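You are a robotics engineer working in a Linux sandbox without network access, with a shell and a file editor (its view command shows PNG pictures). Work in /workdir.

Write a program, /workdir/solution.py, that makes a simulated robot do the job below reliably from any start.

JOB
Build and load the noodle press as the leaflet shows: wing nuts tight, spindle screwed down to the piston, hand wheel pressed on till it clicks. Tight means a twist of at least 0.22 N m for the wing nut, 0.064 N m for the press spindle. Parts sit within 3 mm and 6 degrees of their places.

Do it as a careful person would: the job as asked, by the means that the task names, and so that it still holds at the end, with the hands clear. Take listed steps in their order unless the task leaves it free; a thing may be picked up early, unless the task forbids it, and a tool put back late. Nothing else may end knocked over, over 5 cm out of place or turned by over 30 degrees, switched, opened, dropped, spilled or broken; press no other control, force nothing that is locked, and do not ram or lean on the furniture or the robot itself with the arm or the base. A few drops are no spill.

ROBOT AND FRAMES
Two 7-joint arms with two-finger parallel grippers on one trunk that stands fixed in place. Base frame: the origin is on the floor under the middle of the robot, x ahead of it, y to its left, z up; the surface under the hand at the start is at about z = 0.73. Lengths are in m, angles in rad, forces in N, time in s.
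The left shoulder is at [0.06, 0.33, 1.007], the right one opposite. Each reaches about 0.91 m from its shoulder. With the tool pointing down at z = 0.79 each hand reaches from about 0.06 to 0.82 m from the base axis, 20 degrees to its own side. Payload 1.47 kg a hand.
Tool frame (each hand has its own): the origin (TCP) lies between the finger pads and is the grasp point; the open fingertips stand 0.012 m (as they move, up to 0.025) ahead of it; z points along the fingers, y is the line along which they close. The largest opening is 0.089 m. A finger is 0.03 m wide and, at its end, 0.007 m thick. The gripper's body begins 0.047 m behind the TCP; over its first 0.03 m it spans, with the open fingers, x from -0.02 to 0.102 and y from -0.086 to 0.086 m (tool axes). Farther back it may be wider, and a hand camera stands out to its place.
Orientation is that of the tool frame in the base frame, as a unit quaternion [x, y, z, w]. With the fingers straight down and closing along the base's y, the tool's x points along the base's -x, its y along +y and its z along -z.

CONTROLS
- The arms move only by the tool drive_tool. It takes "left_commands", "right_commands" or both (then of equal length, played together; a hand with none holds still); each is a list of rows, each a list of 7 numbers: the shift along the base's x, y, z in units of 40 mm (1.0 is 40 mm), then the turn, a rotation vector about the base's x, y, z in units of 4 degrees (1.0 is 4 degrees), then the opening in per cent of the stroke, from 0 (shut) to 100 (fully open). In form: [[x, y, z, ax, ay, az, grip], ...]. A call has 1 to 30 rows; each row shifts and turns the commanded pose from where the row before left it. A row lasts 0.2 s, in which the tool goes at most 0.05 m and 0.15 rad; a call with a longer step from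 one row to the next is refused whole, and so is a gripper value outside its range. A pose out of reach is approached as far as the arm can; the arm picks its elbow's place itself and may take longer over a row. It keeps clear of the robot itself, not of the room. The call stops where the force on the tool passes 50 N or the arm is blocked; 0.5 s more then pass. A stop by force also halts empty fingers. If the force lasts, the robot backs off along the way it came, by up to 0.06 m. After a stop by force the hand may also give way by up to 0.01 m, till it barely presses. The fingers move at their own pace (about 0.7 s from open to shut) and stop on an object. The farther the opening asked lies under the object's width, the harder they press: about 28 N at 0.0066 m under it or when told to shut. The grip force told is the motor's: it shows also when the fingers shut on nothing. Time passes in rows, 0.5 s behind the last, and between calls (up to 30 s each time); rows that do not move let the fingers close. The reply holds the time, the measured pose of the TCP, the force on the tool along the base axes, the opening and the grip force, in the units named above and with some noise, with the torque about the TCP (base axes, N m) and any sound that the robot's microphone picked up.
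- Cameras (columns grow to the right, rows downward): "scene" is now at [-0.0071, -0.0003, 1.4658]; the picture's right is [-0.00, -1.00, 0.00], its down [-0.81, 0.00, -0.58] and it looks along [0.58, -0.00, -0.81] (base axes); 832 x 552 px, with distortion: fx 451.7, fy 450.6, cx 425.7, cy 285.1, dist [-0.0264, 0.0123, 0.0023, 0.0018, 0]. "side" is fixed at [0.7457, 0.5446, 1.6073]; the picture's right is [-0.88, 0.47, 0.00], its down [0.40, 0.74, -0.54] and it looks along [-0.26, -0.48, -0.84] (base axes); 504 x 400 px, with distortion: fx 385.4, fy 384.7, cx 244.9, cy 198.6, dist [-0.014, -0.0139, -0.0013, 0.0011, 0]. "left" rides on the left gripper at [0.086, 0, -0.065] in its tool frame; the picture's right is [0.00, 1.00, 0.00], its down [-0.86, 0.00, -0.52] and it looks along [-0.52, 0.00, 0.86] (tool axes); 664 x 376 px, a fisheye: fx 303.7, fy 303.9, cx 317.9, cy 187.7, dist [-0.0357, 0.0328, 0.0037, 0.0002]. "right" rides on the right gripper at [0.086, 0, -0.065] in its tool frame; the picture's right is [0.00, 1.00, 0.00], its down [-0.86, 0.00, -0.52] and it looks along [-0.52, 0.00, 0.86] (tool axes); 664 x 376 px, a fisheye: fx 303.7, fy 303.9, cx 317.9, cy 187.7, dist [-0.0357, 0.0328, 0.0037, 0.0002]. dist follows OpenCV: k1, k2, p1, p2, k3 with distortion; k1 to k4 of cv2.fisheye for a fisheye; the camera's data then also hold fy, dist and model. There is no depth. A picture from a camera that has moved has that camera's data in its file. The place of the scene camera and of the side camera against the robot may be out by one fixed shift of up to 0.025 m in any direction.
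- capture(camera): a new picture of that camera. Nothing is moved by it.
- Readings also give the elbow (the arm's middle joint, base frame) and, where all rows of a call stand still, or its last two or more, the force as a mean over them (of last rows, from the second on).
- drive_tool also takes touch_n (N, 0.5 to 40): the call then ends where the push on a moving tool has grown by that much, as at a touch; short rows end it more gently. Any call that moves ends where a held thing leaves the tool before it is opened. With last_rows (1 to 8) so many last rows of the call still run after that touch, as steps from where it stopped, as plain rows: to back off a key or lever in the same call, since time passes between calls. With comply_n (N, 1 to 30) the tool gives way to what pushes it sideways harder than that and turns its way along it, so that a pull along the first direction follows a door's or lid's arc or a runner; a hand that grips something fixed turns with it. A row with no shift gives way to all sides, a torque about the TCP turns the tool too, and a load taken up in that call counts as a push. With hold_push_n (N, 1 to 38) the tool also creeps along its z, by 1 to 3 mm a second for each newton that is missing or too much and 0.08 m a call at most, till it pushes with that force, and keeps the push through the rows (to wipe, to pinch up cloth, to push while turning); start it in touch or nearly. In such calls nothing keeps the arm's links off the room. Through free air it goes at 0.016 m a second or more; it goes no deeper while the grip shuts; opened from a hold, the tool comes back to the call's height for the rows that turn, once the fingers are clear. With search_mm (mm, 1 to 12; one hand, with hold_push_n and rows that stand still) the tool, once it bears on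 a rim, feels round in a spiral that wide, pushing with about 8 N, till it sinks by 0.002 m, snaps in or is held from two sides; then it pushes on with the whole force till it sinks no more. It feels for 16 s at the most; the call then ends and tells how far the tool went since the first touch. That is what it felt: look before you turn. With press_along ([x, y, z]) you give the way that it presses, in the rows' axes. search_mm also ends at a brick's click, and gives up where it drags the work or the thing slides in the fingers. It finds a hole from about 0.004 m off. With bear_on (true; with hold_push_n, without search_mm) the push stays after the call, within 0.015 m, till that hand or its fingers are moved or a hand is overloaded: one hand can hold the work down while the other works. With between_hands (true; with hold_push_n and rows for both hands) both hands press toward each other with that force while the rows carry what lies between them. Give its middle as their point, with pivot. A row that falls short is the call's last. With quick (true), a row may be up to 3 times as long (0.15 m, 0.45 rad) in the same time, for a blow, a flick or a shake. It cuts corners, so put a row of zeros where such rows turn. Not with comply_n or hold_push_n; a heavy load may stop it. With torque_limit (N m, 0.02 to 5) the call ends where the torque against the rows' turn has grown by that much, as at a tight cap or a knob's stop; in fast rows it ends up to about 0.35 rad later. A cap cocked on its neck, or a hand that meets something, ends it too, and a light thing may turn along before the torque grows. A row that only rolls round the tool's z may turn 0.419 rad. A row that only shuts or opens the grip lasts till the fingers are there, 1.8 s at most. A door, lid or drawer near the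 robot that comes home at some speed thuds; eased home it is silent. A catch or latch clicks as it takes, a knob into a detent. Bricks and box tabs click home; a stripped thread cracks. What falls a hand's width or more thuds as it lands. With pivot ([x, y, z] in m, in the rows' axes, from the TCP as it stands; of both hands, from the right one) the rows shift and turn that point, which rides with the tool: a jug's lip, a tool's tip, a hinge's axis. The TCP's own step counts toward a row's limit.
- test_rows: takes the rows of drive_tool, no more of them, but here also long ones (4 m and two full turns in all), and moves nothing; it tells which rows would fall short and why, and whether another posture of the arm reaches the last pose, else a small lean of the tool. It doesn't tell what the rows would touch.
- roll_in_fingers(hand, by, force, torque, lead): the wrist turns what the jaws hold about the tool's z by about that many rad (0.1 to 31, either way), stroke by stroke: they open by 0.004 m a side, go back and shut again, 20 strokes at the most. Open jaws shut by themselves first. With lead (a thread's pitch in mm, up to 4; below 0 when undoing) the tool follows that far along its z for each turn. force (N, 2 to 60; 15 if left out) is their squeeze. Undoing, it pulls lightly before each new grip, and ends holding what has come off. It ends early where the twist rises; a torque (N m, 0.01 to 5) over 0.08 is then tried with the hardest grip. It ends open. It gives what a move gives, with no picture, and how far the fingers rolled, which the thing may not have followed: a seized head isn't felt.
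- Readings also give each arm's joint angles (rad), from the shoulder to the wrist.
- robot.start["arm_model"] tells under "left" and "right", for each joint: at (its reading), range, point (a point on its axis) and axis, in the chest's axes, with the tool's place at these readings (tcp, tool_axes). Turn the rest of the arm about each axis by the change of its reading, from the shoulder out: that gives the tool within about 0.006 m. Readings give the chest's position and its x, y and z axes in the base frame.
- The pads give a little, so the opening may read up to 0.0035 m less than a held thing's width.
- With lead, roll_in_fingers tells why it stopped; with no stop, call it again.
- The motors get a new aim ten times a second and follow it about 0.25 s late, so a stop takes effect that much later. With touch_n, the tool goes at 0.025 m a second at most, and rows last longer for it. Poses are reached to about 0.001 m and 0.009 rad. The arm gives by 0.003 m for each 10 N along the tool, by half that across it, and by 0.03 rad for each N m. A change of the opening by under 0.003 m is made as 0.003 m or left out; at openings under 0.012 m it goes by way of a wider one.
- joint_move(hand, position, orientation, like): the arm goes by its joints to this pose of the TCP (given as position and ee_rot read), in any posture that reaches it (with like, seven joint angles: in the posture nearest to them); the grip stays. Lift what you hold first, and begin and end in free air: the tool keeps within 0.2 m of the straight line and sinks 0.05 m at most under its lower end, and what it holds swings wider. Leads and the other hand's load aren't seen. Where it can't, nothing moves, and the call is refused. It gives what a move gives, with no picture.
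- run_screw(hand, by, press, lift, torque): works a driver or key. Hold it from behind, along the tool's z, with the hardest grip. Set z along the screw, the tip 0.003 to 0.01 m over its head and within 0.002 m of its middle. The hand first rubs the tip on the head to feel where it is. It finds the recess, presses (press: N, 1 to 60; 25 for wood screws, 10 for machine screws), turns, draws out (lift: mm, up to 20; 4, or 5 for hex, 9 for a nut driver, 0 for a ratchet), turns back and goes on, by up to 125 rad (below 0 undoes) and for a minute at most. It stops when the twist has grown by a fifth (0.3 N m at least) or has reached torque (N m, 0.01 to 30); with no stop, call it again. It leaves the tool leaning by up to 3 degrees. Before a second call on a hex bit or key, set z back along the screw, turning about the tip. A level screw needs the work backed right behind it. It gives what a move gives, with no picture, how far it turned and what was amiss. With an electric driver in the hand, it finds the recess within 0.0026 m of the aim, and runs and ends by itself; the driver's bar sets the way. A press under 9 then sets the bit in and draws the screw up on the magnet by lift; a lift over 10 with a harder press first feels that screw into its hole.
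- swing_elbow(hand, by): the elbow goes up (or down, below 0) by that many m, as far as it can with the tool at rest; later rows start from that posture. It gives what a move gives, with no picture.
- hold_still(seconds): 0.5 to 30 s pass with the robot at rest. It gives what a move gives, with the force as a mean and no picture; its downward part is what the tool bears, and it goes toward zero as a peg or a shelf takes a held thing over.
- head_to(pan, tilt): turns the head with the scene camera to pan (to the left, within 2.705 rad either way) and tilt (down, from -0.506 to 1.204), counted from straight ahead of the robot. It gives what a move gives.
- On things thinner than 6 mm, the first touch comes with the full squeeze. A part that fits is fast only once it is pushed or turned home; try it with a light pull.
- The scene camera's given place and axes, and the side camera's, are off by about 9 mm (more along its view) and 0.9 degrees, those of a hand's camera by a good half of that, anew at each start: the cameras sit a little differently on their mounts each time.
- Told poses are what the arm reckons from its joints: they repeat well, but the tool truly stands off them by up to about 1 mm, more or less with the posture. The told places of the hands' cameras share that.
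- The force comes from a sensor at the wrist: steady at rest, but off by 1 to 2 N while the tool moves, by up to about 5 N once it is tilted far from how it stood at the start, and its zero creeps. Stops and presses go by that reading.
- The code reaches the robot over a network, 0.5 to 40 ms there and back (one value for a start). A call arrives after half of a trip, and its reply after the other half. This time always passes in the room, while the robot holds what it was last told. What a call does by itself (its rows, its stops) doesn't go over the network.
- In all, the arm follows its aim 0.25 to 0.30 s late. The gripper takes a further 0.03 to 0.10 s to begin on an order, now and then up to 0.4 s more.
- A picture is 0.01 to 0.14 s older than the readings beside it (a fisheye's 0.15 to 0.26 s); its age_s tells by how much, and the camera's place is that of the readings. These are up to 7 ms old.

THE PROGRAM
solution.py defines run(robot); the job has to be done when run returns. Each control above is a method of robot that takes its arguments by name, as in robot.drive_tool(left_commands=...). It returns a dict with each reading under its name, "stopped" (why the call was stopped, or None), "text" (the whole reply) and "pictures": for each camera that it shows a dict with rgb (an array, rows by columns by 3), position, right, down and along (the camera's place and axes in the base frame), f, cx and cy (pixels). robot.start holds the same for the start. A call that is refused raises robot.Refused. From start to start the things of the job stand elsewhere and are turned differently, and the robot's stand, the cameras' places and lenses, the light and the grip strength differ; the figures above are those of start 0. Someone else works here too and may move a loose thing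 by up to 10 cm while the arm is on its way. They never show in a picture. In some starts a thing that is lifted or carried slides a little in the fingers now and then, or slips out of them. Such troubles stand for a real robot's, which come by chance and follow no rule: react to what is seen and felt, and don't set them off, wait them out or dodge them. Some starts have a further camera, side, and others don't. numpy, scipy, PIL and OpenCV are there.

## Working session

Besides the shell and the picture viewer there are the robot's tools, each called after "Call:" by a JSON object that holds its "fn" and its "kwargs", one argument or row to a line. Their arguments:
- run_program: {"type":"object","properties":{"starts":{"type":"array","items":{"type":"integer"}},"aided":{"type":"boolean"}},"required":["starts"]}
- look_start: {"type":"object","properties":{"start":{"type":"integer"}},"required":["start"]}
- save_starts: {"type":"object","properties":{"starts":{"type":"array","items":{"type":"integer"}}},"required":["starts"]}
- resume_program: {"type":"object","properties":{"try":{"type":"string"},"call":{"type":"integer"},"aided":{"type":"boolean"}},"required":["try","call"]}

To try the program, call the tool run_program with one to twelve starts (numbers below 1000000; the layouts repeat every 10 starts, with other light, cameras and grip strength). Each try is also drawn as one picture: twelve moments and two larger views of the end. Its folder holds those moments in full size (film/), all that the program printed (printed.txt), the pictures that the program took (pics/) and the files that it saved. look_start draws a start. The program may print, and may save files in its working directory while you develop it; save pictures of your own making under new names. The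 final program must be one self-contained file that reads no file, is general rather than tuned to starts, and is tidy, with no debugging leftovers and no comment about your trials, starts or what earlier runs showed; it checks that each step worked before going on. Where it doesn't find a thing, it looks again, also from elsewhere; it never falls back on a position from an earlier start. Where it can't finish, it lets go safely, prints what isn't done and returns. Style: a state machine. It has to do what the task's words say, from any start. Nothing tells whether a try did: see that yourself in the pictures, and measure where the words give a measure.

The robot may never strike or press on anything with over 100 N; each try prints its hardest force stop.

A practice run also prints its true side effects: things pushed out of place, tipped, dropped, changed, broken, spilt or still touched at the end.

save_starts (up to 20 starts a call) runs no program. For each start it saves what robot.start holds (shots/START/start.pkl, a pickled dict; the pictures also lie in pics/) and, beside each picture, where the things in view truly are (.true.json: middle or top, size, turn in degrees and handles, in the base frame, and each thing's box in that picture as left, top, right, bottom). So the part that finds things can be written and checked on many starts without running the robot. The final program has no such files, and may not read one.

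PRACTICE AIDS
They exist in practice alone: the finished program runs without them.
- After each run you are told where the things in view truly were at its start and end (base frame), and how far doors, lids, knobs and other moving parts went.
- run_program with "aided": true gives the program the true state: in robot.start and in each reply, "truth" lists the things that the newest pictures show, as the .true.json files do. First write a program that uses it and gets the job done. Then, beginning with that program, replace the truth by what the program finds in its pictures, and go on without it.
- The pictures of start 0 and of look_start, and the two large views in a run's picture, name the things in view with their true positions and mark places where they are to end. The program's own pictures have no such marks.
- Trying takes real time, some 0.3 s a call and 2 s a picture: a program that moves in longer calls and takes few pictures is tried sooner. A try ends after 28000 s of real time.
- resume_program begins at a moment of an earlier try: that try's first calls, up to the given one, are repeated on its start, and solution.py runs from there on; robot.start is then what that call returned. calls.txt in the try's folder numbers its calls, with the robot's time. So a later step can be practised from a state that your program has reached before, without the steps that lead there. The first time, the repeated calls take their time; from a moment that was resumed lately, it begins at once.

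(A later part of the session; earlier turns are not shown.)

```bash
cd /workdir && cat src/30_view* src/40_mount* src/50_find*
```

```text
# ---------------------------------------------------------------- pictures

SHADES = np.float32([[1 / 3, 1 / 3, 1 / 3], [1, -1, 0], [0, 1, -1]])


def sampled(image, pixels):
    flat = pixels.reshape(-1, 2).astype(np.float32)
    padded = np.resize(flat, (-(-len(flat) // 1024), 1024, 2))
    values = cv2.remap(image, padded, None, cv2.INTER_LINEAR, borderMode=cv2.BORDER_REPLICATE)
    return values.reshape(-1, *image.shape[2:])[:len(flat)].reshape(*pixels.shape[:-1], *image.shape[2:]).astype(np.float32)


def as_bytes(*shares):
    return (255 * np.dstack(shares) + 0.5).astype(np.uint8)


def camera_axes(picture):
    return Rotation.from_matrix(np.column_stack([picture["right"], picture["down"], picture["along"]])).as_matrix()


class View:
    """One picture of a hand camera, with the hand's pose and opening when it was taken."""

    def __init__(self, picture, tool, opening, mount):
        self.pose = frame(tool[:3, 3], camera_axes(picture)) @ mount
        self.tool, self.opening = tool, opening
        self.focal = np.array([picture["f"], picture["fy"]])
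        self.centre = np.array([picture["cx"], picture["cy"]])
        self.lens = np.r_[np.asarray(picture["dist"])[::-1], 1.0]
        self.rgb = np.asarray(picture["rgb"])
        smooth = cv2.GaussianBlur(self.rgb.astype(np.float32), (0, 0), 0.8)
        dx, dy = (cv2.Sobel(smooth, cv2.CV_32F, *order, scale=1 / 8) for order in ((1, 0), (0, 1)))
        tensor = np.dstack([(dx * dx).sum(2), (dx * dy).sum(2), (dy * dy).sum(2), (0.025 * (smooth.mean(2) + 40)) ** 2])
        self.tensor = (tensor * np.minimum(8, 32000 / (tensor[..., 0] + tensor[..., 2] + 1))[..., None]).round().astype(np.int16)
        self.smooth = smooth.round().astype(np.uint8)
        self.open_sky = self.unmasked()

    @property
    def eye(self):
        return self.pose[:3, 3]

    def table(self):
        """The colour of the bare table in this picture."""
        pixels = self.project(grid(spaced(0.25, 0.78, 0.008), spaced(-0.4, 0.45, 0.008), [TABLE]))
        colours = sampled(self.smooth, pixels[self.covers(pixels)])
        wooden = (colours[:, 0] > 1.1 * colours[:, 2]) & (colours[:, 0] > colours[:, 1]) & (colours[:, 1] > 60)
        return np.median(colours[wooden], 0) if wooden.sum() > 50 else np.array([165.0, 148.0, 115.0])

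    def tint(self, colours):
        """For each colour: its brightness, red over green and green over blue, as logarithms against the table's."""
        return np.log((colours + np.float32(8)) / np.float32(self.table + 8)) @ SHADES.T

    def outline(self, things, wanted=lambda solid: True):
        """1 where the wanted solids of the things lie in the picture."""
        mask = np.zeros(self.rgb.shape[:2], np.uint8)
        for thing in things:
            for solid in filter(wanted, thing.shape.solids):
                pixels = self.project(carry(thing.pose, solid.patches))
                for spot in pixels.round().astype(np.int32):
                    cv2.fillConvexPoly(mask, cv2.convexHull(spot), 1)
        return cv2.dilate(mask, np.ones((5, 5)))

    def hide(self, thing):
        self.open_sky = self.open_sky * (1 - self.outline([thing]))

    def project(self, points):
        eye, axes, lens, focal, centre = (values.astype(points.dtype) for values in
                                          (self.eye, self.pose[:3, :3], self.lens, self.focal, self.centre))
        local = (points - eye) @ axes
        across = np.hypot(local[..., 0], local[..., 1]) + 1e-12
        angle = np.minimum(np.arctan2(across, local[..., 2]), 1.5)
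        return local[..., :2] * (angle * np.polyval(lens, angle * angle) / across)[..., None] * focal + centre

    def rays(self, pixels):
        """Unit directions in the camera's own axes."""
        flat = (pixels - self.centre) / self.focal
        bent = np.linalg.norm(flat, axis=1) + 1e-12
        angle = bent
        for _ in range(8):
            angle = bent / np.polyval(self.lens, angle * angle)
        return np.column_stack([flat * (np.sin(angle) / bent)[:, None], np.cos(angle)])

    def unmasked(self):
        """1 where the picture shows the room, 0 on the fingers and outside the lens's circle."""
        mask = np.zeros(self.rgb.shape[:2], np.uint8)
        cv2.circle(mask, tuple(int(c) for c in self.centre), int(1.03 * self.focal[0]), 1, -1)
        mask[:2] = mask[-2:] = mask[:, :2] = mask[:, -2:] = 0
        for solid in finger_shape(round(1000 * self.opening)).solids:
            outline = cv2.convexHull(self.project(carry(self.tool, solid.edges()[:, :3])).astype(np.int32))
            cv2.fillConvexPoly(mask, outline, 0)
        return cv2.erode(mask, np.ones((5, 5)))

    def covers(self, pixels):
        return sampled(self.open_sky, pixels) > 0.5

    def nearness(self, points, distance):
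        """A weight for each point: 1 up to the distance from the camera, falling quickly beyond."""
        away = points - np.float32(self.eye)
        return np.minimum(distance ** 2 / np.einsum("...i,...i", away, away), 1) ** 2


class Edges:
    """The visible edges of a shape in one view, each with the picture's edges that lie across it."""

    def __init__(self, view, shape, pose, others, reach, held=False):
        local = shape.edges(carry(np.linalg.inv(pose), view.eye))
        points, tangents = carry(pose, local[:, :3]), local[:, 3:] @ pose[:3, :3].T
        pixels = view.project(points)
        along = view.project(points + 1e-4 * tangents) - pixels
        scale = np.linalg.norm(view.focal) / np.sqrt(2) / np.linalg.norm(points - view.eye, axis=1)
        length = np.linalg.norm(along, axis=1)
        seen = (length > 0.25e-4 * scale) & (view.covers(pixels) | held)
        blockers = [(shape, pose), *others] + [(finger_shape(round(1000 * view.opening)), view.tool)] * held
        for blocker, where in blockers:
            seen[seen] = ~blocker.hides(where, points[seen], view.eye - 0.03 * (view.eye - pose[:3, 3]))
        self.view, self.points, self.pixels, self.scale = view, points[seen], pixels[seen], scale[seen]
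        self.normals = along[seen, ::-1] * (1, -1) / length[seen, None]
        moved = np.stack([view.project(self.points + 1e-4 * axis) - self.pixels for axis in np.eye(3)], 1)
        self.slopes = (moved * self.normals[:, None]).sum(2) / 1e-4
        self.offsets, self.weights = self.crossings(int(reach * scale.max()) + 4) if seen.any() else [np.zeros((0, 6))] * 2

    def crossings(self, span):
        """Offsets (pixels) and weights of the six clearest picture edges along each normal."""
        steps = np.arange(-span, span + 1)
        xx, xy, yy, noise = np.moveaxis(
            sampled(self.view.tensor, self.pixels[:, None] + steps[:, None] * self.normals[:, None]), 2, 0)
        nx, ny = self.normals[:, :1], self.normals[:, 1:]
        energy = np.maximum(xx * nx * nx + 2 * xy * nx * ny + yy * ny * ny, 0)
        clarity = np.maximum(2 * energy - xx - yy, 0) / (xx + yy + 3 * noise)
        before, here, after = (np.sqrt(energy[:, k:len(steps) - 2 + k]) for k in range(3))
        weights = clarity[:, 1:-1] * ((here > before) & (here >= after))
        offsets = steps[1:-1] + np.clip(0.5 * (after - before) / np.maximum(2 * here - before - after, 1e-6), -0.5, 0.5)
        best = np.argsort(-weights, axis=1)[:, :6]
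        return np.take_along_axis(offsets, best, 1), np.take_along_axis(weights, best, 1)

    def jacobian(self, origin):
        """How each edge moves across itself, in pixels, as the shape shifts and turns about the origin."""
        return np.hstack([self.slopes, np.cross(self.points - origin, self.slopes)])


def agreement(offsets, weights, moves, blur):
    return weights * np.exp(-0.5 * ((offsets - moves[..., None]) / blur) ** 2)


def aligned(jacobian, offsets, weights, start, stiffness, blurs):
    """The parameters that lay the model's edges on the picture's, by soft matching with a shrinking blur."""
    step = start
    for blur in blurs:
        match = agreement(offsets, weights, jacobian @ step, blur)
        total = match.sum(1)
        target, trust = (match * offsets).sum(1) / (total + 1e-9), total / (total + 0.15)
        step = np.linalg.solve(jacobian.T @ (jacobian * trust[:, None]) + np.diag(stiffness), jacobian.T @ (trust * target))
    return step


ON_TABLE = np.eye(6)[[0, 1, 5]]
SLIDING = np.eye(6)[:2]
SHIFTING = np.eye(6)[:3]
UPRIGHT = np.eye(6)[[0, 1, 2, 5]]
FREE = np.eye(6)


def fit(shape, pose, views, freedoms, reach, others=(), held=False):
    """The pose, within reach of the given one, whose edges match the views best, and the share that match."""
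    score, turning = 0.0, np.abs(freedoms[:, 3:]).sum(1) > 0
    for scan in (reach, 0.0015, 0.0):
        edges = [Edges(view, shape, pose, others, scan, held) for view in views]
        offsets, weights = np.vstack([e.offsets for e in edges]), np.vstack([e.weights for e in edges])
        if len(offsets) < 12:
            return pose, 0.0
        jacobian = np.vstack([e.jacobian(pose[:3, 3]) for e in edges]) @ freedoms.T
        step = np.zeros(len(freedoms))
        if scan > 0.0015:
            pitch = max(0.0007, scan / 8)
            trials = grid(*[spaced(-scan, scan, pitch)] * 2)
            few = slice(None, None, 1 + len(offsets) // 400)
            blur = max(1.0, 0.6 * pitch * np.concatenate([e.scale for e in edges]).mean())
            trials = np.pad(trials, ((0, 0), (0, len(freedoms) - 2)))
            spread = np.where(turning, scan / shape.radius, scan) / 2
            for narrowing in (1.0, 0.5, 0.25, 0.0) if len(freedoms) > 2 else (0.0,):
                scores = agreement(offsets[few], weights[few], trials @ jacobian[few].T, blur).max(2).mean(1)
                leaders = trials[np.argsort(-scores)[:10]]
                trials = np.vstack([leaders, np.repeat(leaders, 25, 0) + narrowing * spread * noise(250, len(freedoms))])
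            step = leaders[0]
        stiffness = np.where(turning, 1 / 0.1 ** 2, 1 / 0.003 ** 2)
        step = aligned(jacobian, offsets, weights, step, stiffness, [2.0] * 4 + [1.4] * 4 + [1.0] * 5 if scan else [0.9] * 5)
        pose = twisted(pose, step @ freedoms)
        score = float(agreement(offsets, weights, jacobian @ step, 1.0).max(1).mean())
    return pose, score


# ---------------------------------------------------------------- how a camera sits on its mount

def matched_rays(views):
    """For each spot that two views both show: the two views' numbers and their rays toward it."""
    sift = cv2.SIFT_create(contrastThreshold=0.02, enable_precise_upscale=True)
    found = [sift.detectAndCompute(cv2.cvtColor(v.rgb, cv2.COLOR_RGB2GRAY), v.open_sky) for v in views]
    rays = [view.rays(cv2.KeyPoint_convert(spots)) for view, (spots, _) in zip(views, found)]
    pairs = [(i, j, rays[i][best.queryIdx], rays[j][best.trainIdx])
             for i, j in itertools.combinations(range(len(views)), 2)
             for best, second in cv2.BFMatcher().knnMatch(found[i][1], found[j][1], k=2)
             if best.distance < 0.75 * second.distance]
    return [np.array(column) for column in zip(*pairs)]


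def mount_error(views):
    """The correction to the camera's pose that makes the rays of its views meet."""
    first, second, first_rays, second_rays = matched_rays(views)
    told = np.array([view.pose for view in views])

    def misses(twist):
        poses = told @ twisted(np.eye(4), twist)
        a = np.einsum("nij,nj->ni", poses[first, :3, :3], first_rays)
        b = np.einsum("nij,nj->ni", poses[second, :3, :3], second_rays)
        between = poses[second, :3, 3] - poses[first, :3, 3]
        spread = np.sqrt((np.cross(a, between) ** 2 + np.cross(b, between) ** 2).sum(1))
        return views[0].focal[0] * (np.cross(a, b) * between).sum(1) / spread

    twist = np.zeros(6)
    for gate, scale in ((25, 3), (5, 1), (2.5, 0.5)):
        kept = np.abs(misses(twist)) < gate
        twist = least_squares(lambda x: misses(x)[kept], twist, loss="cauchy", f_scale=scale, x_scale=1e-3).x
    return twisted(np.eye(4), twist)


def landmarks(views):
    """The points of the room on which two views agree."""
    first, second, first_rays, second_rays = matched_rays(views)
    poses = np.array([view.pose for view in views])
    a = np.einsum("nij,nj->ni", poses[first, :3, :3], first_rays)
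    b = np.einsum("nij,nj->ni", poses[second, :3, :3], second_rays)
    between, normal = poses[second, :3, 3] - poses[first, :3, 3], np.cross(a, b)
    sine = np.linalg.norm(normal, axis=1) + 1e-9
    depth = (np.cross(between, b) * normal).sum(1) / sine ** 2
    good = (np.abs((between * normal).sum(1)) < 0.002 * sine) & (depth > 0) & (sine > 0.17)
    return (poses[first, :3, 3] + depth[:, None] * a)[good]


def find_leaflet(views):
    """The leaflet is the sloping plane that holds the most landmarks."""
    points = landmarks(views)
    points = points[(points[:, 2] > TABLE + 0.025) & (np.abs(points[:, 1]) < 0.42)]
    samples = points[RANDOM.integers(len(points), size=(300, 3))]
    normals = np.cross(samples[:, 1] - samples[:, 0], samples[:, 2] - samples[:, 0])
    normals /= np.linalg.norm(normals, axis=1, keepdims=True) + 1e-12
    near = np.abs(points @ normals.T - (samples[:, 0] * normals).sum(1)) < 0.002
    points = points[near[:, (near.sum(0) * (np.abs(normals[:, 2]) > 0.2)).argmax()]]
    points = points[cKDTree(points).query(points, 12)[0][:, -1] < 0.025]
    middle = points.mean(0)
    normal = np.linalg.svd(points - middle, full_matrices=False)[2][2]
    normal *= np.sign(normal[0])
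    pose = standing(middle[0], middle[1], TABLE, np.degrees(np.arctan2(normal[1], normal[0])))
    across = (points - middle) @ pose[:3, 1]
    foot = (middle[2] - TABLE) * normal[2] / np.linalg.norm(normal[:2])
    return Thing("leaflet", pose @ frame((foot, (across.min() + across.max()) / 2, 0)))


# ---------------------------------------------------------------- finding things

CHART_STEP = 0.0015
WORK_AREA = ((0.24, 0.96), (-0.54, 0.54))


class Chart:
    """Where the views agree on edges in level planes over an area, and the circles that these edges form."""

    def __init__(self, views, area):
        self.views, self.area = views, area
        self.xs, self.ys = (np.arange(*span, CHART_STEP) for span in area)
        self.planes = {}

    def plane(self, height):
        """Each edge as a complex number: its clearness, at twice the angle of its normal."""
        level = round(height / 0.002)
        if level not in self.planes:
            self.planes[level] = np.vstack([self.strip(self.xs[first:first + 120], level * 0.002)
                                            for first in range(0, len(self.xs), 120)])
        return self.planes[level]

    def strip(self, xs, height):
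        points = grid(xs, self.ys, [height]).reshape(len(xs), len(self.ys), 3).astype(np.float32)
        total, weights = 0, 0.05
        for view in self.views:
            pixels = view.project(points)
            flat = sampled(view.smooth, pixels)
            dx, dy = (cv2.Sobel(flat, cv2.CV_32F, *order, scale=1 / 8) for order in ((0, 1), (1, 0)))
            xx, xy, yy = (np.einsum("ijk,ijk->ij", a, b) for a, b in ((dx, dx), (dx, dy), (dy, dy)))
            noise = (0.025 * (flat.sum(2) / 3 + 40)) ** 2
            weight = view.covers(pixels) * view.nearness(points, 0.25)
            total, weights = total + weight * (xx - yy + 2j * xy) / (xx + yy + 3 * noise), weights + weight
        return total / weights

    def circles(self, tube, floor, count):
        """The likeliest places of the tube's top face."""
        plane = self.plane(floor + tube.high)
        span = int(tube.outer / CHART_STEP) + 3
        offsets = (np.arange(-span, span + 1)[:, None] + 1j * np.arange(-span, span + 1)) * CHART_STEP
        band = sum(np.exp(-0.5 * ((abs(offsets) - r) / (0.5 * CHART_STEP)) ** 2) for r in (tube.outer, tube.inner) if r)
        kernel = band / band.sum() * np.exp(2j * np.angle(offsets))
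        response = sum(cv2.filter2D(part(plane), -1, part(kernel)) for part in (np.real, np.imag))
        peaks = np.argwhere(response == cv2.dilate(response, np.ones((9, 9))))
        peaks = peaks[np.argsort(-response[tuple(peaks.T)])[:count]]
        return [np.array([self.xs[i], self.ys[j], floor]) for i, j in peaks]

    def headings(self, shape, place):
        """The shape with its first solid at the place, turned so that its top edges fit best."""
        poses = [standing(*place, yaw) @ frame(-shape.solids[0].centre) for yaw in np.arange(0, 360, 1.0)]
        edges = shape.fixed_edges[(shape.fixed_edges[:, 5] == 0) & (abs(shape.fixed_edges[:, 2] - EYE) < 0.003)]
        plane = self.plane(place[2] + EYE)

        def likeness(pose):
            i, j = np.round((carry(pose, edges[:, :3])[:, :2] - (self.xs[0], self.ys[0])) / CHART_STEP).astype(int).T
            tangents = edges[:, 3:] @ pose[:2, :3].T @ (1, 1j)
            return -np.real(plane[i.clip(0, len(self.xs) - 1), j.clip(0, len(self.ys) - 1)] * tangents.conj() ** 2).sum()

        return max(poses, key=likeness)


def best_views(views, thing, count=6):
    points = thing.skin[::17]
    seeing = [view for view in views if view.covers(view.project(points)).mean() > 0.15]
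    return sorted(seeing, key=lambda view: np.linalg.norm(view.eye - thing.middle))[:count]


def colour_match(thing, views, others=()):
    """How well the thing's main colour is shown where it is thought to be, from 0 to 1."""
    shape, colour = thing.shape, thing.shape.solids[0].colour
    points = thing.skin[shape.colours == colour]
    points = points[::1 + len(points) // 400]
    shown = []
    for view in views:
        pixels = view.project(points)
        seen = view.covers(pixels)
        for blocker in (thing, *others):
            seen[seen] = ~blocker.shape.hides(blocker.pose, points[seen], view.eye)
        shown.extend(view.tint(sampled(view.smooth, pixels)[seen]))
    return float(likeness(np.median(shown, 0), colour)) if len(shown) > 5 else 0.0


def lines(ring, cup, view):
    """Whether the view shows the ring's colour rather than the cup's where the ring should lie in it."""
    points = ring.skin[ring.shape.skin[:, 2] > ring.shape.high[2] - 0.0005]
    pixels = view.project(points)
    tints = view.tint(sampled(view.smooth, pixels)[view.covers(pixels) & ~cup.shape.hides(cup.pose, points, view.eye)])
    own, other = (likeness(tints, thing.shape.solids[0].colour) for thing in (ring, cup))
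    return len(tints) > 10 and (own > other).mean() > 0.38


class Tinge:
    """Where the views show one colour that the known things do not account for."""

    def __init__(self, views, colour, known):
        def alike(solid):
            return likeness(np.array(TINTS[solid.colour][0]), colour) > 0.1

        self.views = views
        self.maps = [as_bytes(likeness(view.tint(view.smooth), colour) * open_sky, open_sky)
                     for view in views for open_sky in [view.open_sky * (1 - view.outline(known, alike))]]

    def at(self, points):
        points, total = np.float32(points), np.tile(np.float32((0, 0.03)), (len(points), 1))
        for view, shown in zip(self.views, self.maps):
            total += view.nearness(points, 0.3)[:, None] * sampled(shown, view.project(points)) / 255
        return (total[:, 0] / total[:, 1]) ** 2

    def spots(self, area, count):
        """The middles of the clearest small patches of the colour."""
        axes = [np.arange(*span, 0.004) for span in area] + [TABLE + np.array([0.01, 0.025, 0.04])]
        points = grid(*axes).reshape(*map(len, axes), 3)
        tinge = self.at(points.reshape(-1, 3)).reshape(points.shape[:3])
        contrast = cv2.GaussianBlur(tinge, (0, 0), 1.5) - 1.5 * cv2.GaussianBlur(tinge, (0, 0), 8)
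        best = contrast.max(2)
        peaks = np.argwhere(best == cv2.dilate(best, np.ones((11, 11))))
        return [points[i, j, 0] for i, j in peaks[np.argsort(-best[tuple(peaks.T)])[:count]]]

    def pose_near(self, shape, spot, upright):
        """The pose near the spot in which the shape is filled with the colour and the air around it is not."""
        span, step = shape.radius + 0.03, 0.002
        axes = [np.arange(c - span, c + span, step) for c in spot[:2]] + [np.arange(TABLE - step, TABLE + 0.08, step)]
        volume = self.at(grid(*axes)).reshape(*map(len, axes))
        inside, around = (RANDOM.permutation(points)[:80] - shape.middle for points in (shape.skin, shape.halo))
        probes, signs = np.vstack([0.85 * inside, around]), np.r_[np.ones(len(inside)), -0.6 * np.ones(len(around))]
        free = np.array([0, 0, 1.0]) if upright else np.ones(3)
        turns = Rotation.from_rotvec(3 * free * noise(4000, 3))
        places = spot + shape.radius / 3 * noise(4000, 3)
        for spread in (0.005, 0.003, 0.002, 0.001, 0.0):
            points = np.float32(probes) @ np.float32(turns.inv().as_matrix())
            resting = TABLE - points[:, :len(inside), 2].min(1) / 0.85
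            places[:, 2] = TABLE + shape.middle[2] if upright else np.maximum(places[:, 2], resting)
            points += (places - [axis[0] for axis in axes])[:, None]
            cells = [(points[..., k] / step + 0.5).astype(np.int16).clip(0, len(axes[k]) - 1) for k in range(3)]
            scores = volume[tuple(cells)] @ signs
            leaders = np.argsort(-scores)[:60]
            kin = np.repeat(leaders, 25)
            turns = Rotation.from_rotvec(spread / shape.radius * 1.5 * free * noise(len(kin), 3)) * turns[kin]
            places = places[kin] + spread * noise(len(kin), 3)
        return frame(places[0], turns[0].as_matrix()) @ frame(-shape.middle)


def fitted(thing, views, known, reach, freedoms=None, least_colour=0.0):
    """The thing at the pose near its own that the views bear out best, with a score for edges and colour together."""
    if freedoms is None:
        freedoms = FREE if tilt_of(thing.pose) > 5 or thing.kind == "spindle" else SLIDING if thing.shape.round else ON_TABLE
    others = [other for other in known if other is not thing and other.kind != "leaflet"]
    views = best_views(views, thing)
    if not views:
        return replace(thing, score=0.0)
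    pose, score = fit(thing.shape, thing.pose, views, freedoms, reach, [(other.shape, other.pose) for other in others])
    moved = replace(thing, pose=pose)
    moved.score = score * np.clip(2 * colour_match(moved, views, others), least_colour, 1) ** 0.5
    return moved


def tracked(thing, views, known, reach, freedoms=None):
    """As fitted, for a thing that is known to be about there: the hand's shadow may have changed its colour."""
    return fitted(thing, views, known, reach, freedoms, least_colour=0.6)


def plausible(thing, known):
    """Whether the thing would rest steadily, without sharing its room with the table or with a known thing."""
    skin = thing.skin
    near = [other for other in known if np.linalg.norm(other.middle - thing.middle) < other.shape.radius + thing.shape.radius]
    borne = np.any([skin[:, 2] < TABLE + 0.0035] + [other.holds(skin, 0.0035) for other in near], 0)
    if not borne.any() or skin[:, 2].min() < TABLE - 0.004:
        return False
    steady = cv2.pointPolygonTest(cv2.convexHull(np.float32(skin[borne, :2])), skin[:, :2].mean(0), True) > -0.005
    return steady and not any(o.holds(skin, -0.0015).mean() > 0.04 or o.holds(skin, 0.001).mean() > 0.4 for o in near)


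def by_rims(kind, chart, known):
    """Upright candidates, from the circles of their top faces."""
    shape = SHAPES[kind]
    floors = [TABLE, TABLE + RIB] if kind == "seal" else [TABLE]
    places = [place for floor in floors for place in chart.circles(shape.solids[0], floor, 14 if kind == "base" else 9)]
    poses = [frame(place) if shape.round else chart.headings(shape, place) for place in places]
    return [fitted(Thing(kind, pose), chart.views, known, 0.003) for pose in poses]


def tipped(thing, views, known):
    """The best of the poses that are found by tipping a lying thing about either of its ends."""
    for height, angle in 2 * list(itertools.product((0.8, 0.3), (-0.7, -0.4, -0.15, 0.15, 0.4, 0.7))):
        level = np.cross(UP, thing.pose[:3, 2]) + 0.05 * noise(3)
        hinge = frame(carry(thing.pose, height * thing.shape.high[2] * UP))
        pose = twisted(hinge, np.r_[0, 0, 0, angle * level / np.linalg.norm(level)]) @ np.linalg.inv(hinge) @ thing.pose
        other = fitted(replace(thing, pose=pose), views, known, 0.005, FREE)
        thing = max(thing, other, key=lambda thing: thing.score + 0.1 * plausible(thing, known))
    return thing


def by_colour(kind, views, area, known, upright):
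    """Candidates from patches of the thing's colour, upright or lying any way."""
    shape = SHAPES[kind]
    tinge = Tinge(views, shape.solids[0].colour, known)
    found = [fitted(Thing(kind, tinge.pose_near(shape, spot, upright)), views, known, 0.005, None if upright else FREE)
             for spot in tinge.spots(area, 6)]
    return found if upright else [tipped(thing, views, known) for thing in sorted(found, key=lambda thing: -thing.score)[:3]]


def find(kind, count, chart, known):
    """Up to so many things of the kind in the chart's area, besides the known ones."""
    ways = [lambda: by_rims(kind, chart, known),
            lambda: by_colour(kind, chart.views, chart.area, known, True),
            lambda: by_colour(kind, chart.views, chart.area, known, False)]
    found = []
    for way in ways[{"wing nut": 1, "dough": 1, "spindle": 2}.get(kind, 0):]:
        for thing in sorted(way() if len(found) < count else [], key=lambda thing: -thing.score):
            if len(found) < count and thing.score > sure(kind) and plausible(thing, known + found):
                found.append(thing)
    return found


def sure(kind):
    """The score from which a thing counts as seen."""
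    return 0.25 if kind in ("dough", "spindle", "wing nut") else 0.36


def find_clutter(views, known):
    """Points on the edges of things that are not part of the job: no view shows them empty, most show an edge."""
    maps = []
    for view in views:
        tint = view.tint(view.smooth)
        bare = np.maximum(likeness(tint, "table"), likeness(tint, "side table")) > 0.15
        empty = np.maximum(cv2.erode(bare.astype(np.uint8), np.ones((5, 5))), view.outline(known))
        edged = view.tensor[..., 0] + view.tensor[..., 2] > 4 * view.tensor[..., 3]
        maps.append(np.dstack([empty, edged, np.ones_like(empty)]) * view.open_sky[..., None])
    found = []
    for height in TABLE + np.arange(0.008, 0.14, 0.004):
        points = np.float32(grid(spaced(0.28, 0.92, 0.004), spaced(-0.62, 0.62, 0.004), [height]))
        votes = np.zeros((len(points), 2), np.float32)
        for view, shown in zip(views, maps):
            if len(points):
                shown = sampled(shown, view.project(points))
                points, votes = points[shown[:, 0] < 0.5], (votes + shown[:, 1:])[shown[:, 0] < 0.5]
        found.append(points[(votes[:, 1] > 3.5) & (votes[:, 0] > 0.85 * votes[:, 1])])
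    return np.vstack(found)
```

```bash
cd /workdir && cat pr.py; cat st.py; cat mock.py | head -150; ls runs | tail -20
```

```text
# pr.py RUN... : cues of failed probes against the place where the part went in
import re,glob,sys,collections,numpy as np
np.set_printoptions(precision=1,suppress=True)
R=collections.defaultdict(list)
for f in [f for a in sys.argv[1:] for f in sorted(glob.glob(f'runs/{a}_start*/log.txt'))]:
    last=None; on=False
    for l in open(f):
        m=re.match(r"  #(\d+) t\d+ .*? n(\d+) (\{.*\})? \[(.*?)\] F \[(.*?)\] T \[(.*?)\] w",l)
        if l.startswith('insert'): on=True; kind=re.match(r'insert \[\d+\] (.*) #',l)[1]; free=last[1]; freeT=last[2]; P=[]
        elif l.startswith('    height') and on:
            on=False
            for pre,p,F,T in P[:-1]:
                R[kind].append((P[-1][1][:2]-p[:2],F[:2]-free[:2],F[:2]-pre[1][:2],p[:2]-pre[0][:2],p[2]-max(q[1][2] for q in P[:-1]),f[5:15]))
        elif 'TROUBLE' in l: on=False
        if m:
            cur=(np.array(eval(m[4]))*1e3,np.array(eval(m[5])),np.array(eval(m[6])))
            if on and not m[3]: pre=cur; P.append(None)
            if on and m[3]: P[-1]=(pre,*cur)
            last=cur
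def cos(a,b): return a@b/(np.linalg.norm(a)*np.linalg.norm(b)+1e-9)
for k,v in R.items():
    print(k,len(v),'dist %.1f'%np.mean([np.linalg.norm(r[0]) for r in v]),'cos free %.2f pre %.2f disp %.2f'%tuple(np.mean([cos(r[0],r[i]) for r in v]) for i in (1,2,3)),'|F| %.1f'%np.mean([np.linalg.norm(r[1]) for r in v]))
for k in ('wheel','long pillar','copper die'):
    print(k); print(' ; '.join(f'{r[0]} F{r[1]} d{r[3]} h{r[4]:.1f}' for r in R[k][:14]))
# st.py RUN : per-kind table of insert results
import sys,glob,re,collections
R=collections.defaultdict(list)
for f in sorted(glob.glob(f'runs/{sys.argv[1]}_start*/log.txt'),key=lambda f:int(re.search(r'start(\d+)',f)[1])):
    s=re.search(r'start(\d+)',f)[1]; L=open(f).read().split('\n'); 
    for k,l in enumerate(L):
        m=re.match(r'    height (.*?) (-?[\d.]+) drop ([\d.]+) off \[(.*)\] calls (\d+)',l)
        if m:
            chk=next((re.search(r' (\d\.\d\d) d',b)[1] for a,b in zip(L[k:k+400],L[k+1:]) if a.startswith('check') and ' d [' in b),'-')
            R[m[1]].append(f"{s}:{float(m[2]):.0f}/{float(m[3]):.0f} c{m[5]} {chk[1:]}")
for k,v in R.items(): print(k,'|',' | '.join(v))
# mock.py layouts... : the state machine against a kinematic stand-in (no pictures)
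import glob,pickle,sys,time,traceback
exec(''.join(open(f).read() for f in sorted(glob.glob('/workdir/src/*.py'))))
class Fake:
    class Refused(Exception): pass
    def __init__(s):
        s.start=pickle.load(open('shots/0/start.pkl','rb')); s.r=dict(s.start); s.t=0; s.tz=0
        s.p={h:frame(s.r[h+'_position'],Rotation.from_quat(s.r[h+'_ee_rot']).as_matrix()) for h in('left','right')}
    def drive_tool(s,left_commands=None,right_commands=None,**o):
        h='left' if left_commands else 'right'; rows=left_commands or right_commands; stopped=None; text=''; arm=J.arms[h=='right']
        for r in rows:
            d=np.array(r[:3])*.04; w=np.radians(np.array(r[3:6])*4)
            roll=np.linalg.norm(np.cross(w,s.p[h][:3,2]))<0.01 and np.linalg.norm(d)<0.002
            assert np.linalg.norm(d)<=0.05 and np.linalg.norm(w)<=(0.419 if roll else 0.15),(d,w)
            s.p[h]=twisted(s.p[h],np.r_[d,w]); s.t+=0.2*max(1,np.linalg.norm(d)/0.005 if 'touch_n' in o else 1)
            if arm.stretch(s.p[h])>0.649: print('  STRETCH',J.now,arm.stretch(s.p[h]))
            if 'torque_limit' in o:
                if J.turned>THREADS[J.step.kind].whole: stopped='torque'; break
            elif J.now=='tighten' and np.linalg.norm(w)>0: s.tz+=0.05
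        if J.now!='tighten': s.tz=0
        if J.now=='press': text='heard: click'; s.p[h][2,3]+=0.030; stopped='force on the tool'
        s.t+=0.5; w=r[6]*0.00089; f=0
        if J.plan and w<J.plan.grasp.width-0.001: w,f=J.plan.grasp.shut or J.plan.grasp.width,28
        q=list(s.r[h+'_joint angles']); q[2]=0; q[6]=arm.side*arm.posture(s.p[h])[6]
        if abs(q[6])>3.0: print('  ROLL',J.now,q[6])
        s.r=dict(s.r,**{h+'_position':s.p[h][:3,3].tolist(),h+'_ee_rot':Rotation.from_matrix(s.p[h][:3,:3]).as_quat(),h+'_width':w,h+'_finger_force':f,h+'_torque':[0,0,s.tz],h+'_joint angles':q},stopped=stopped,text=text)
        return s.r
    def joint_move(s,**k): return s.r
class V:
    def __init__(s,arm): s.tool=arm.pose
    def hide(s,t): pass
Arm.look=lambda s:V(s)
def fitted(thing,*a,**k): return replace(thing,score=0.7)
def fit(shape,pose,*a,**k): return pose,0.7
lines=lambda *a:True
Bench.take_stock=lambda *a:None
for n in 'survey choose approach take carry align insert release check recover search give_up finish screw tighten press loosen wipe divert'.split():
    def w(n=n,f=getattr(Job,n)):
        def g(s): s.now=n; return f(s)
        return g
    setattr(Job,n,w())
Job.survey=lambda s:s.give_up
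for i in map(int,sys.argv[1:]):
    t0=time.time(); F=Fake(); J=Job(F); d=pickle.load(open(f'tmp/pre_{i}.pkl','rb')); J.bench.things=[Thing(k,p) for k,p in d['things']]; J.bench.clutter=d['clutter']
    try: J.run(J.choose)
    except Exception: traceback.print_exc()
    print(i,'built',len(J.bench.built),'sim',round(F.t),'cpu',round(time.time()-t0),flush=True)
014_start3
014_start4
014_start5
014_start6
014_start7
014_start8
014_start9
015_start0
016_start0
016_start1
016_start2
016_start3
016_start4
016_start5
016_start6
016_start7
016_start8
016_start9
017_start9
018_start9
```

```bash
cd /workdir && awk '/choose \[18\]/{f=1} f' runs/018_start9/log.txt | cut -c1-230 | head -150
```

```text
choose [18] wheel #581
  PLAN wheel F right cost 0.9 (0.8 0.0 0.0) w 0.058 lean -0/-0 tip [0. 0. 2.] drop 0.0 | sw0 r97 s0.592 | sw0 r-1 s0.567 cpu 0.4
approach [18] wheel #581
  #582 t1177  r n30  [0.7218, -0.4141, 0.823] F [-0.08, 1.37, -0.19] T [-0.21, 0.0, 0.0] w 0.0797 0.0 q [-14  48  10  -8 -93] 
  #583 capture
    fit wheel 0.52 d [0.73 0.54 0.  ] rot [0. 0. 0.] at [0.7233, -0.4132, 0.73]
take [18] wheel #583
  #584 t1179  r n5  [0.7227, -0.4139, 0.7976] F [0.05, 1.33, -0.16] T [-0.22, -0.02, 0.0] w 0.0797 0.1 q [-13  50  10  -8 -93] 
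  #585 t1181  r n10 {'touch_n': 3.5} [0.7229, -0.4142, 0.7533] F [-0.3, 1.4, -0.1] T [-0.21, -0.03, 0.0] w 0.0797 0.0 q [-13  54   9  -9 -93] 
  #586 t1183  r n4  [0.7229, -0.4142, 0.7533] F [-0.15, 1.29, -0.11] T [-0.19, -0.02, 0.0] w 0.0797 0.0 q [-13  54   9  -9 -93] 
  #587 capture
    fit wheel 0.49 d [-0.14  0.44  0.  ] rot [0. 0. 0.] at [0.7231, -0.4127, 0.73]
  #588 t1184  r n4  [0.723, -0.4131, 0.7535] F [-0.05, 1.25, -0.17] T [-0.16, 0.01, 0.0] w 0.0797 0.0 q [-13  54   9  -9 -92] 
  #589 t1186  r n3  [0.723, -0.4131, 0.7541] F [-0.25, 1.29, 1.26] T [-0.16, -0.01, 0.0] w 0.058 27.5 q [-13  55   9  -9 -92] 
  #590 capture
    inhand wheel 0.0015 0.49 d [0.26 0.48 0.6 ] rot [ 0.    1.75 -0.  ]
carry [18] wheel #590
  #591 t1188  r n8  [0.7229, -0.4133, 0.7883] F [-0.12, 1.28, -0.24] T [-0.21, -0.01, 0.0] w 0.058 27.7 q [-13  51  10  -9 -93] 
  #592 t1193  r n22  [0.5536, -0.0351, 1.0131] F [-0.18, 1.47, -0.53] T [-0.21, -0.01, 0.0] w 0.058 27.9 q [21 20 13 -4  4] 
  #593 capture
  #594 t1195  r n8  [0.5801, -0.0201, 0.9985] F [0.26, 1.46, -0.42] T [-0.23, -0.01, 0.01] w 0.058 28.0 q [22 27 12 -6  4] 
  #595 capture
align [18] wheel #595
    inhand wheel 0.0015 0.40 d [ 0.02  0.11 -0.01] rot [-0.    0.12 -0.  ]
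    inhand wheel 0.008 0.41 d [0.02 0.11 0.01] rot [-0.    0.14 -0.  ]
    fit base 0.66 d [-0.43  0.28  0.  ] rot [0.   0.   0.49] at [0.5674, -0.0203, 0.73]
    fit spindle 0.50 d [ 0.71 -1.73  0.  ] rot [0. 0. 0.] at [0.5807, -0.0213, 0.87]
insert [18] wheel #595
  #596 t1197  r n5  [0.5804, -0.0207, 0.9726] F [0.09, 1.33, -0.59] T [-0.23, 0.02, 0.0] w 0.058 27.8 q [22 27 12 -6  4] 
  #597 t1199  r n15 {'touch_n': 3.5} [0.5809, -0.0202, 0.9688] F [0.6, 1.6, 0.6] T [-0.17, -0.02, 0.0] w 0.058 28.2 q [21 28 12 -6  4] stopped in row 8 (right hand): the force on the tool changed by as muc
  #598 t1200  r n4  [0.5797, -0.022, 0.9732] F [-0.06, 1.18, -0.61] T [-0.19, 0.03, 0.0] w 0.058 27.3 q [21 27 12 -6  4] 
  #599 t1202  r n16 {'touch_n': 3.5} [0.5796, -0.0217, 0.9706] F [-0.3, 1.4, 0.2] T [-0.23, 0.0, 0.0] w 0.058 27.5 q [21 27 12 -6  4] stopped in row 6 (right hand): the force on the tool changed by as muc
  #600 t1203  r n4  [0.5805, -0.0217, 0.9733] F [-0.09, 1.34, -0.49] T [-0.24, -0.02, 0.0] w 0.058 27.6 q [21 27 12 -5  4] 
  #601 t1206  r n16 {'touch_n': 3.5} [0.5808, -0.0213, 0.9691] F [0.8, 1.7, 0.0] T [-0.18, 0.02, 0.0] w 0.058 27.6 q [21 27 12 -5  4] stopped in row 9 (right hand): the force on the tool changed by as muc
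  #602 t1207  r n4  [0.5791, -0.021, 0.973] F [-0.1, 1.26, -0.64] T [-0.17, -0.01, 0.01] w 0.058 28.1 q [22 27 12 -6  4] 
  #603 t1209  r n15 {'touch_n': 3.5} [0.5793, -0.0208, 0.9705] F [-0.1, 1.2, 0.1] T [-0.2, 0.01, 0.0] w 0.058 27.7 q [22 28 12 -6  4] stopped in row 6 (right hand): the force on the tool changed by as muc
  #604 capture
    inhand wheel 0.0015 0.42 d [ 0.    0.11 -0.03] rot [ 0.  0. -0.]
    inhand wheel 0.008 0.42 d [ 0.    0.12 -0.03] rot [0.   0.03 0.  ]
  #605 t1210  r n4  [0.5787, -0.022, 0.9733] F [-0.17, 1.35, -0.36] T [-0.19, 0.0, 0.01] w 0.058 27.8 q [21 27 12 -5  4] 
  #606 t1212  r n16 {'touch_n': 3.5} [0.5788, -0.0222, 0.9707] F [-0.4, 1.1, 0.2] T [-0.18, -0.03, 0.01] w 0.058 28.0 q [21 27 12 -5  4] stopped in row 7 (right hand): the force on the tool changed by as muc
  #607 t1214  r n4  [0.5783, -0.0207, 0.9734] F [-0.01, 1.38, -0.6] T [-0.2, 0.01, 0.0] w 0.058 27.3 q [21 27 12 -5  4] 
  #608 t1215  r n16 {'touch_n': 3.5} [0.5781, -0.0209, 0.9706] F [-0.3, 1.1, 0.3] T [-0.2, 0.0, 0.0] w 0.058 28.4 q [21 27 12 -6  5] stopped in row 6 (right hand): the force on the tool changed by as muc
  #609 t1217  r n4  [0.5776, -0.0221, 0.9732] F [-0.03, 1.23, -0.59] T [-0.19, 0.02, 0.0] w 0.058 28.0 q [21 27 12 -5  4] 
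  #610 t1218  r n16 {'touch_n': 3.5} [0.5776, -0.0223, 0.9707] F [0.0, 1.0, 0.2] T [-0.16, 0.04, 0.01] w 0.058 28.2 q [21 27 12 -5  4] stopped in row 6 (right hand): the force on the tool changed by as muc
  #611 t1220  r n4  [0.5775, -0.0239, 0.9725] F [-0.07, 1.45, -0.59] T [-0.21, -0.01, 0.0] w 0.058 27.6 q [21 26 12 -6  4] 
  #612 t1222  r n15 {'touch_n': 3.5} [0.5777, -0.0237, 0.9705] F [0.0, 1.2, 0.2] T [-0.18, 0.03, 0.01] w 0.058 27.7 q [21 26 12 -6  4] stopped in row 6 (right hand): the force on the tool changed by as muc
  #613 capture
    inhand wheel 0.0015 0.42 d [ 0.04  0.12 -0.06] rot [0.   0.27 0.  ]
    inhand wheel 0.008 0.42 d [ 0.04  0.12 -0.05] rot [-0.    0.28  0.  ]
  #614 t1223  r n4  [0.577, -0.0227, 0.9733] F [-0.08, 1.4, -0.46] T [-0.21, -0.01, 0.01] w 0.058 27.8 q [21 27 12 -5  4] 
  #615 t1225  r n16 {'touch_n': 3.5} [0.5768, -0.0226, 0.9705] F [-0.2, 1.5, 0.3] T [-0.24, 0.0, 0.01] w 0.058 28.0 q [21 27 12 -5  4] stopped in row 7 (right hand): the force on the tool changed by as muc
  #616 t1226  r n4  [0.5766, -0.0248, 0.9734] F [-0.07, 1.33, -0.76] T [-0.19, -0.01, 0.0] w 0.058 28.1 q [21 26 12 -5  4] 
  #617 t1228  r n16 {'touch_n': 3.5} [0.5759, -0.0249, 0.9706] F [0.1, 1.3, 0.2] T [-0.21, 0.06, 0.0] w 0.058 27.6 q [21 26 12 -5  4] stopped in row 7 (right hand): the force on the tool changed by as muc
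  #618 t1230  r n4  [0.5767, -0.023, 0.9735] F [0.08, 1.29, -0.76] T [-0.18, 0.01, 0.0] w 0.058 27.9 q [21 26 12 -6  4] 
  #619 t1231  r n16 {'touch_n': 3.5} [0.577, -0.0229, 0.9707] F [0.0, 1.3, -0.1] T [-0.22, 0.04, 0.0] w 0.058 27.5 q [21 26 12 -6  4] stopped in row 6 (right hand): the force on the tool changed by as muc
  #620 t1233  r n4  [0.5758, -0.024, 0.9724] F [0.11, 1.47, -0.83] T [-0.2, 0.03, 0.01] w 0.058 27.8 q [21 26 12 -6  4] 
  #621 t1234  r n15 {'touch_n': 3.5} [0.5758, -0.0237, 0.9706] F [0.0, 1.3, 0.0] T [-0.19, 0.01, 0.0] w 0.058 27.6 q [21 26 12 -6  4] stopped in row 6 (right hand): the force on the tool changed by as muc
  #622 capture
    inhand wheel 0.0015 0.42 d [ 0.07  0.1  -0.14] rot [-0.    0.42 -0.  ]
    inhand wheel 0.008 0.42 d [ 0.06  0.1  -0.14] rot [-0.    0.41 -0.  ]
  #623 t1236  r n4  [0.5758, -0.0217, 0.973] F [0.07, 1.28, -0.77] T [-0.18, 0.03, 0.01] w 0.058 27.2 q [21 26 12 -6  4] 
  #624 t1238  r n15 {'touch_n': 3.5} [0.5759, -0.0216, 0.9705] F [0.1, 1.3, 0.0] T [-0.21, 0.03, 0.01] w 0.058 27.9 q [21 26 12 -6  4] stopped in row 6 (right hand): the force on the tool changed by as muc
  #625 t1239  r n4  [0.5774, -0.0255, 0.9731] F [0.0, 1.51, -0.66] T [-0.2, 0.03, 0.0] w 0.058 27.7 q [21 27 12 -5  4] 
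  #626 t1241  r n16 {'touch_n': 3.5} [0.5776, -0.0255, 0.9708] F [-0.1, 1.4, 0.0] T [-0.23, 0.04, 0.0] w 0.058 28.2 q [21 27 12 -5  4] stopped in row 7 (right hand): the force on the tool changed by as muc
  #627 t1243  r n8  [0.5775, -0.0258, 0.9903] F [-0.01, 1.47, -0.94] T [-0.22, 0.03, 0.01] w 0.058 27.9 q [21 26 12 -5  4] 
  TROUBLE the part does not go into its seat
PRINT wheel: the part does not go into its seat
recover [18] wheel #627
  #628 t1244  r n3  [0.5775, -0.0258, 0.9903] F [0.05, 1.44, -0.97] T [-0.25, 0.01, 0.01] w 0.058 27.5 q [21 26 12 -5  4] 
divert [18] wheel #628
carry [18] wheel #628
  #629 t1246  r n8  [0.5774, -0.0258, 1.0253] F [0.28, 1.41, -0.92] T [-0.2, 0.05, 0.0] w 0.058 27.6 q [22 27 12 -5  4] 
  #630 t1250  r n17  [0.3869, -0.0198, 0.7859] F [0.23, 1.28, -1.04] T [-0.2, 0.04, 0.0] w 0.058 27.8 q [27 15 16 -8 19] 
  #631 capture
align [18] wheel #631
    inhand wheel 0.0015 0.43 d [ 0.09  0.07 -0.12] rot [-0.    0.56  0.  ]
    inhand wheel 0.008 0.43 d [ 0.09  0.06 -0.1 ] rot [-0.    0.58 -0.  ]
insert [18] wheel #631
  #632 t1252  r n5  [0.3874, -0.0203, 0.7598] F [0.28, 1.58, -1.02] T [-0.19, 0.02, 0.0] w 0.058 28.1 q [ 28  19  15 -10  21] 
  #633 t1254  r n10 {'touch_n': 3.5} [0.3871, -0.0198, 0.7544] F [0.4, 1.6, -0.1] T [-0.2, 0.06, -0.01] w 0.058 27.5 q [ 28  20  15 -11  21] stopped in row 9 (right hand): the force on the tool changed by as muc
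    height wheel 0.3 drop 0.0 off [-0.24 -0.04] calls 2 offset [ 192.96 -203.7     0.31]
release [18] wheel #633
  #634 t1255  r n3  [0.3872, -0.0198, 0.7544] F [0.27, 1.53, -0.51] T [-0.21, 0.05, 0.0] w 0.0667 0.0 q [ 28  20  15 -11  21] 
  #635 t1258  r n10  [0.3872, -0.0192, 0.8037] F [0.04, 1.52, -0.43] T [-0.22, 0.02, -0.01] w 0.0667 0.2 q [27 12 17 -6 18] 
check [18] wheel #635
  #636 capture
    fit wheel 0.43 d [-0.28 -0.01  0.  ] rot [0. 0. 0.] at [0.3875, -0.02, 0.73]
choose [18] wheel #636
  PLAN wheel F right cost 0.8 (0.8 0.0 0.0) w 0.058 lean -0/-0 tip [0. 0. 2.] drop 0.0 | sw0 r2 s0.375 | sw0 r-1 s0.566 cpu 0.0
approach [18] wheel #636
  #637 t1261  r n10  [0.3879, -0.0199, 0.8233] F [-0.04, 1.53, -0.41] T [-0.21, 0.03, 0.0] w 0.08 0.0 q [24 10 19 -5  1] 
  #638 capture
    fit wheel 0.54 d [-0.42 -0.06  0.  ] rot [0. 0. 0.] at [0.387, -0.0201, 0.73]
take [18] wheel #638
  #639 t1262  r n5  [0.3873, -0.0207, 0.7988] F [0.09, 1.57, -0.56] T [-0.21, 0.01, 0.0] w 0.08 0.2 q [25 13 19 -7  4] 
  #640 t1265  r n11 {'touch_n': 3.5} [0.3867, -0.0207, 0.7538] F [0.0, 1.5, -0.6] T [-0.23, 0.01, 0.0] w 0.08 0.1 q [ 26  20  16 -11   7] 
  #641 t1266  r n4  [0.3867, -0.0207, 0.754] F [0.08, 1.52, -0.57] T [-0.22, 0.02, 0.01] w 0.08 0.1 q [ 26  20  16 -11   7] 
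  #642 capture
    fit wheel 0.49 d [0.33 0.22 0.  ] rot [0. 0. 0.] at [0.3874, -0.0199, 0.73]
  #643 t1268  r n4  [0.387, -0.0204, 0.7538] F [0.01, 1.45, -0.46] T [-0.24, 0.04, 0.0] w 0.08 0.0 q [ 26  20  16 -12   6] 
  #644 t1269  r n3  [0.387, -0.0204, 0.754] F [0.13, 1.65, -0.35] T [-0.23, 0.03, 0.0] w 0.0564 28.1 q [ 26  20  16 -12   6] 
  #645 capture
    inhand wheel 0.0015 0.51 d [0.19 0.67 0.27] rot [0.   1.29 0.  ]
carry [18] wheel #645
  #646 t1272  r n8  [0.3875, -0.0202, 0.7878] F [0.04, 1.41, -0.92] T [-0.2, 0.03, 0.0] w 0.0564 28.4 q [25 15 18 -8  4] 
  #647 t1275  r n16  [0.5539, -0.0368, 1.0141] F [0.09, 1.55, -0.7] T [-0.23, 0.04, -0.01] w 0.0564 27.9 q [19 20 14 -5  3] 
  #648 capture
  #649 t1277  r n8  [0.5799, -0.0213, 0.9987] F [0.11, 1.71, -0.84] T [-0.23, 0.01, 0.0] w 0.0564 28.1 q [21 27 14 -6  4] 
  #650 capture
align [18] wheel #650
    inhand wheel 0.0015 0.42 d [0.08 0.2  0.08] rot [0.   0.55 0.  ]
    inhand wheel 0.008 0.43 d [0.08 0.2  0.09] rot [0.   0.56 0.  ]
    fit base 0.66 d [0.13 0.1  0.  ] rot [ 0.    0.   -0.08] at [0.5676, -0.0202, 0.73]
    fit spindle 0.53 d [-0.05 -0.06  0.  ] rot [0. 0. 0.] at [0.5808, -0.0213, 0.87]
insert [18] wheel #650
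  #651 t1279  r n5  [0.5798, -0.0207, 0.9729] F [0.3, 1.58, -0.81] T [-0.21, 0.06, 0.0] w 0.0564 27.6 q [21 27 14 -6  4] 
  #652 t1281  r n15 {'touch_n': 3.5} [0.5806, -0.0205, 0.9684] F [0.5, 1.6, 0.1] T [-0.19, -0.01, 0.0] w 0.0564 27.5 q [21 28 14 -6  4] stopped in row 8 (right hand): the force on the tool changed by as muc
  #653 t1283  r n4  [0.5793, -0.0217, 0.9732] F [0.11, 1.47, -0.85] T [-0.23, 0.03, -0.01] w 0.0564 27.4 q [21 27 14 -6  4] 
  #654 t1285  r n16 {'touch_n': 3.5} [0.5803, -0.0215, 0.969] F [0.9, 1.7, -0.2] T [-0.16, 0.0, 0.0] w 0.0564 28.2 q [21 27 14 -6  4] stopped in row 8 (right hand): the force on the tool changed by as muc
  #655 t1286  r n4  [0.5799, -0.0214, 0.9734] F [-0.03, 1.52, -0.88] T [-0.21, 0.0, 0.0] w 0.0564 28.3 q [21 27 14 -6  4] 
  #656 t1288  r n16 {'touch_n': 3.5} [0.5804, -0.0215, 0.9689] F [0.6, 1.8, 0.0] T [-0.22, 0.01, 0.0] w 0.0564 27.5 q [21 28 14 -6  4] stopped in row 8 (right hand): the force on the tool changed by as muc
  #657 t1290  r n4  [0.5813, -0.0213, 0.9729] F [-0.19, 1.45, -0.79] T [-0.21, -0.01, 0.0] w 0.0564 27.8 q [21 28 13 -6  4] 
  #658 t1293  r n15 {'touch_n': 3.5} [0.5813, -0.0209, 0.9608] F [-0.1, 2.0, -0.3] T [-0.14, -0.02, 0.0] w 0.0564 27.4 q [21 28 13 -6  5] stopped in row 14 (right hand): the force on the tool changed by as mu
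    height wheel -1.2 drop 0.0 off [1.41 0.15] calls 8 offset [1.46 2.8  0.02]
press [18] wheel #658
  #659 t1296  r n20 {'touch_n': 22} [0.5814, -0.0205, 0.9591] F [-0.4, 1.7, 0.5] T [-0.18, 0.01, 0.01] w 0.0564 28.2 q [21 27 13 -6  5] stopped in row 11 (right hand): the force on the tool changed by as mu heard: snap
  #660 t1298  r n20 {'touch_n': 28} [0.5817, -0.0205, 0.9586] F [-1.0, 2.8, -0.1] T [0.04, -0.13, 0.02] w 0.0561 28.2 q [20 27 14 -6  4] stopped in row 12 (right hand): the force on the tool changed by as mu
  #661 t1303  r n20 {'touch_n': 34} [0.5838, -0.0192, 0.9446] F [-4.1, 0.6, 25.7] T [-0.26, 0.11, 0.01] w 0.0555 26.9 q [20 28 13 -7  4] 
  TROUBLE the arm fell short
PRINT wheel: the arm fell short
recover [18] wheel #661
  #662 t1304  r n3  [0.5838, -0.0192, 0.9445] F [-4.14, 0.66, 25.81] T [-0.26, 0.09, 0.01] w 0.0555 25.9 q [20 28 13 -7  4] 
divert [18] wheel #662
carry [18] wheel #662
  #663 t1306  r n8  [0.581, -0.0193, 0.9453] F [7.45, 11.31, -17.93] T [-0.24, -0.37, -0.05] w 0.0555 25.4 q [21 28 13 -7  5] 
  TROUBLE the arm fell short
PRINT wheel: the arm fell short
recover [18] wheel #663
  #664 t1307  r n3  [0.581, -0.0194, 0.9453] F [7.43, 11.28, -17.99] T [-0.24, -0.33, -0.05] w 0.0555 25.7 q [21 28 13 -7  5] 
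divert [18] wheel #664
carry [18] wheel #664
  #665 t1310  r n8  [0.5811, -0.0214, 0.992] F [-0.17, 1.65, -0.78] T [-0.24, -0.01, -0.01] w 0.0555 26.6 q [21 27 13 -6  4]  heard: pop
  #666 t1314  r n19  [0.3872, -0.0202, 0.7864] F [0.21, 1.81, -1.15] T [-0.24, 0.0, -0.01] w 0.0555 26.0 q [27 15 17 -8 34] 
  #667 capture
align [18] wheel #667
    inhand wheel 0.0015 0.13 d [-0.14  1.4  -0.78] rot [-0.  -0.9 -0. ]
    inhand wheel 0.008 0.17 d [ 1.66 -5.81  1.12] rot [ 0. 11. -0.]
insert [18] wheel #667
  #668 t1316  r n5  [0.3875, -0.0195, 0.7601] F [-0.09, 1.88, -1.02] T [-0.25, -0.04, 0.0] w 0.0555 26.3 q [ 27  19  16 -10  35] 
```

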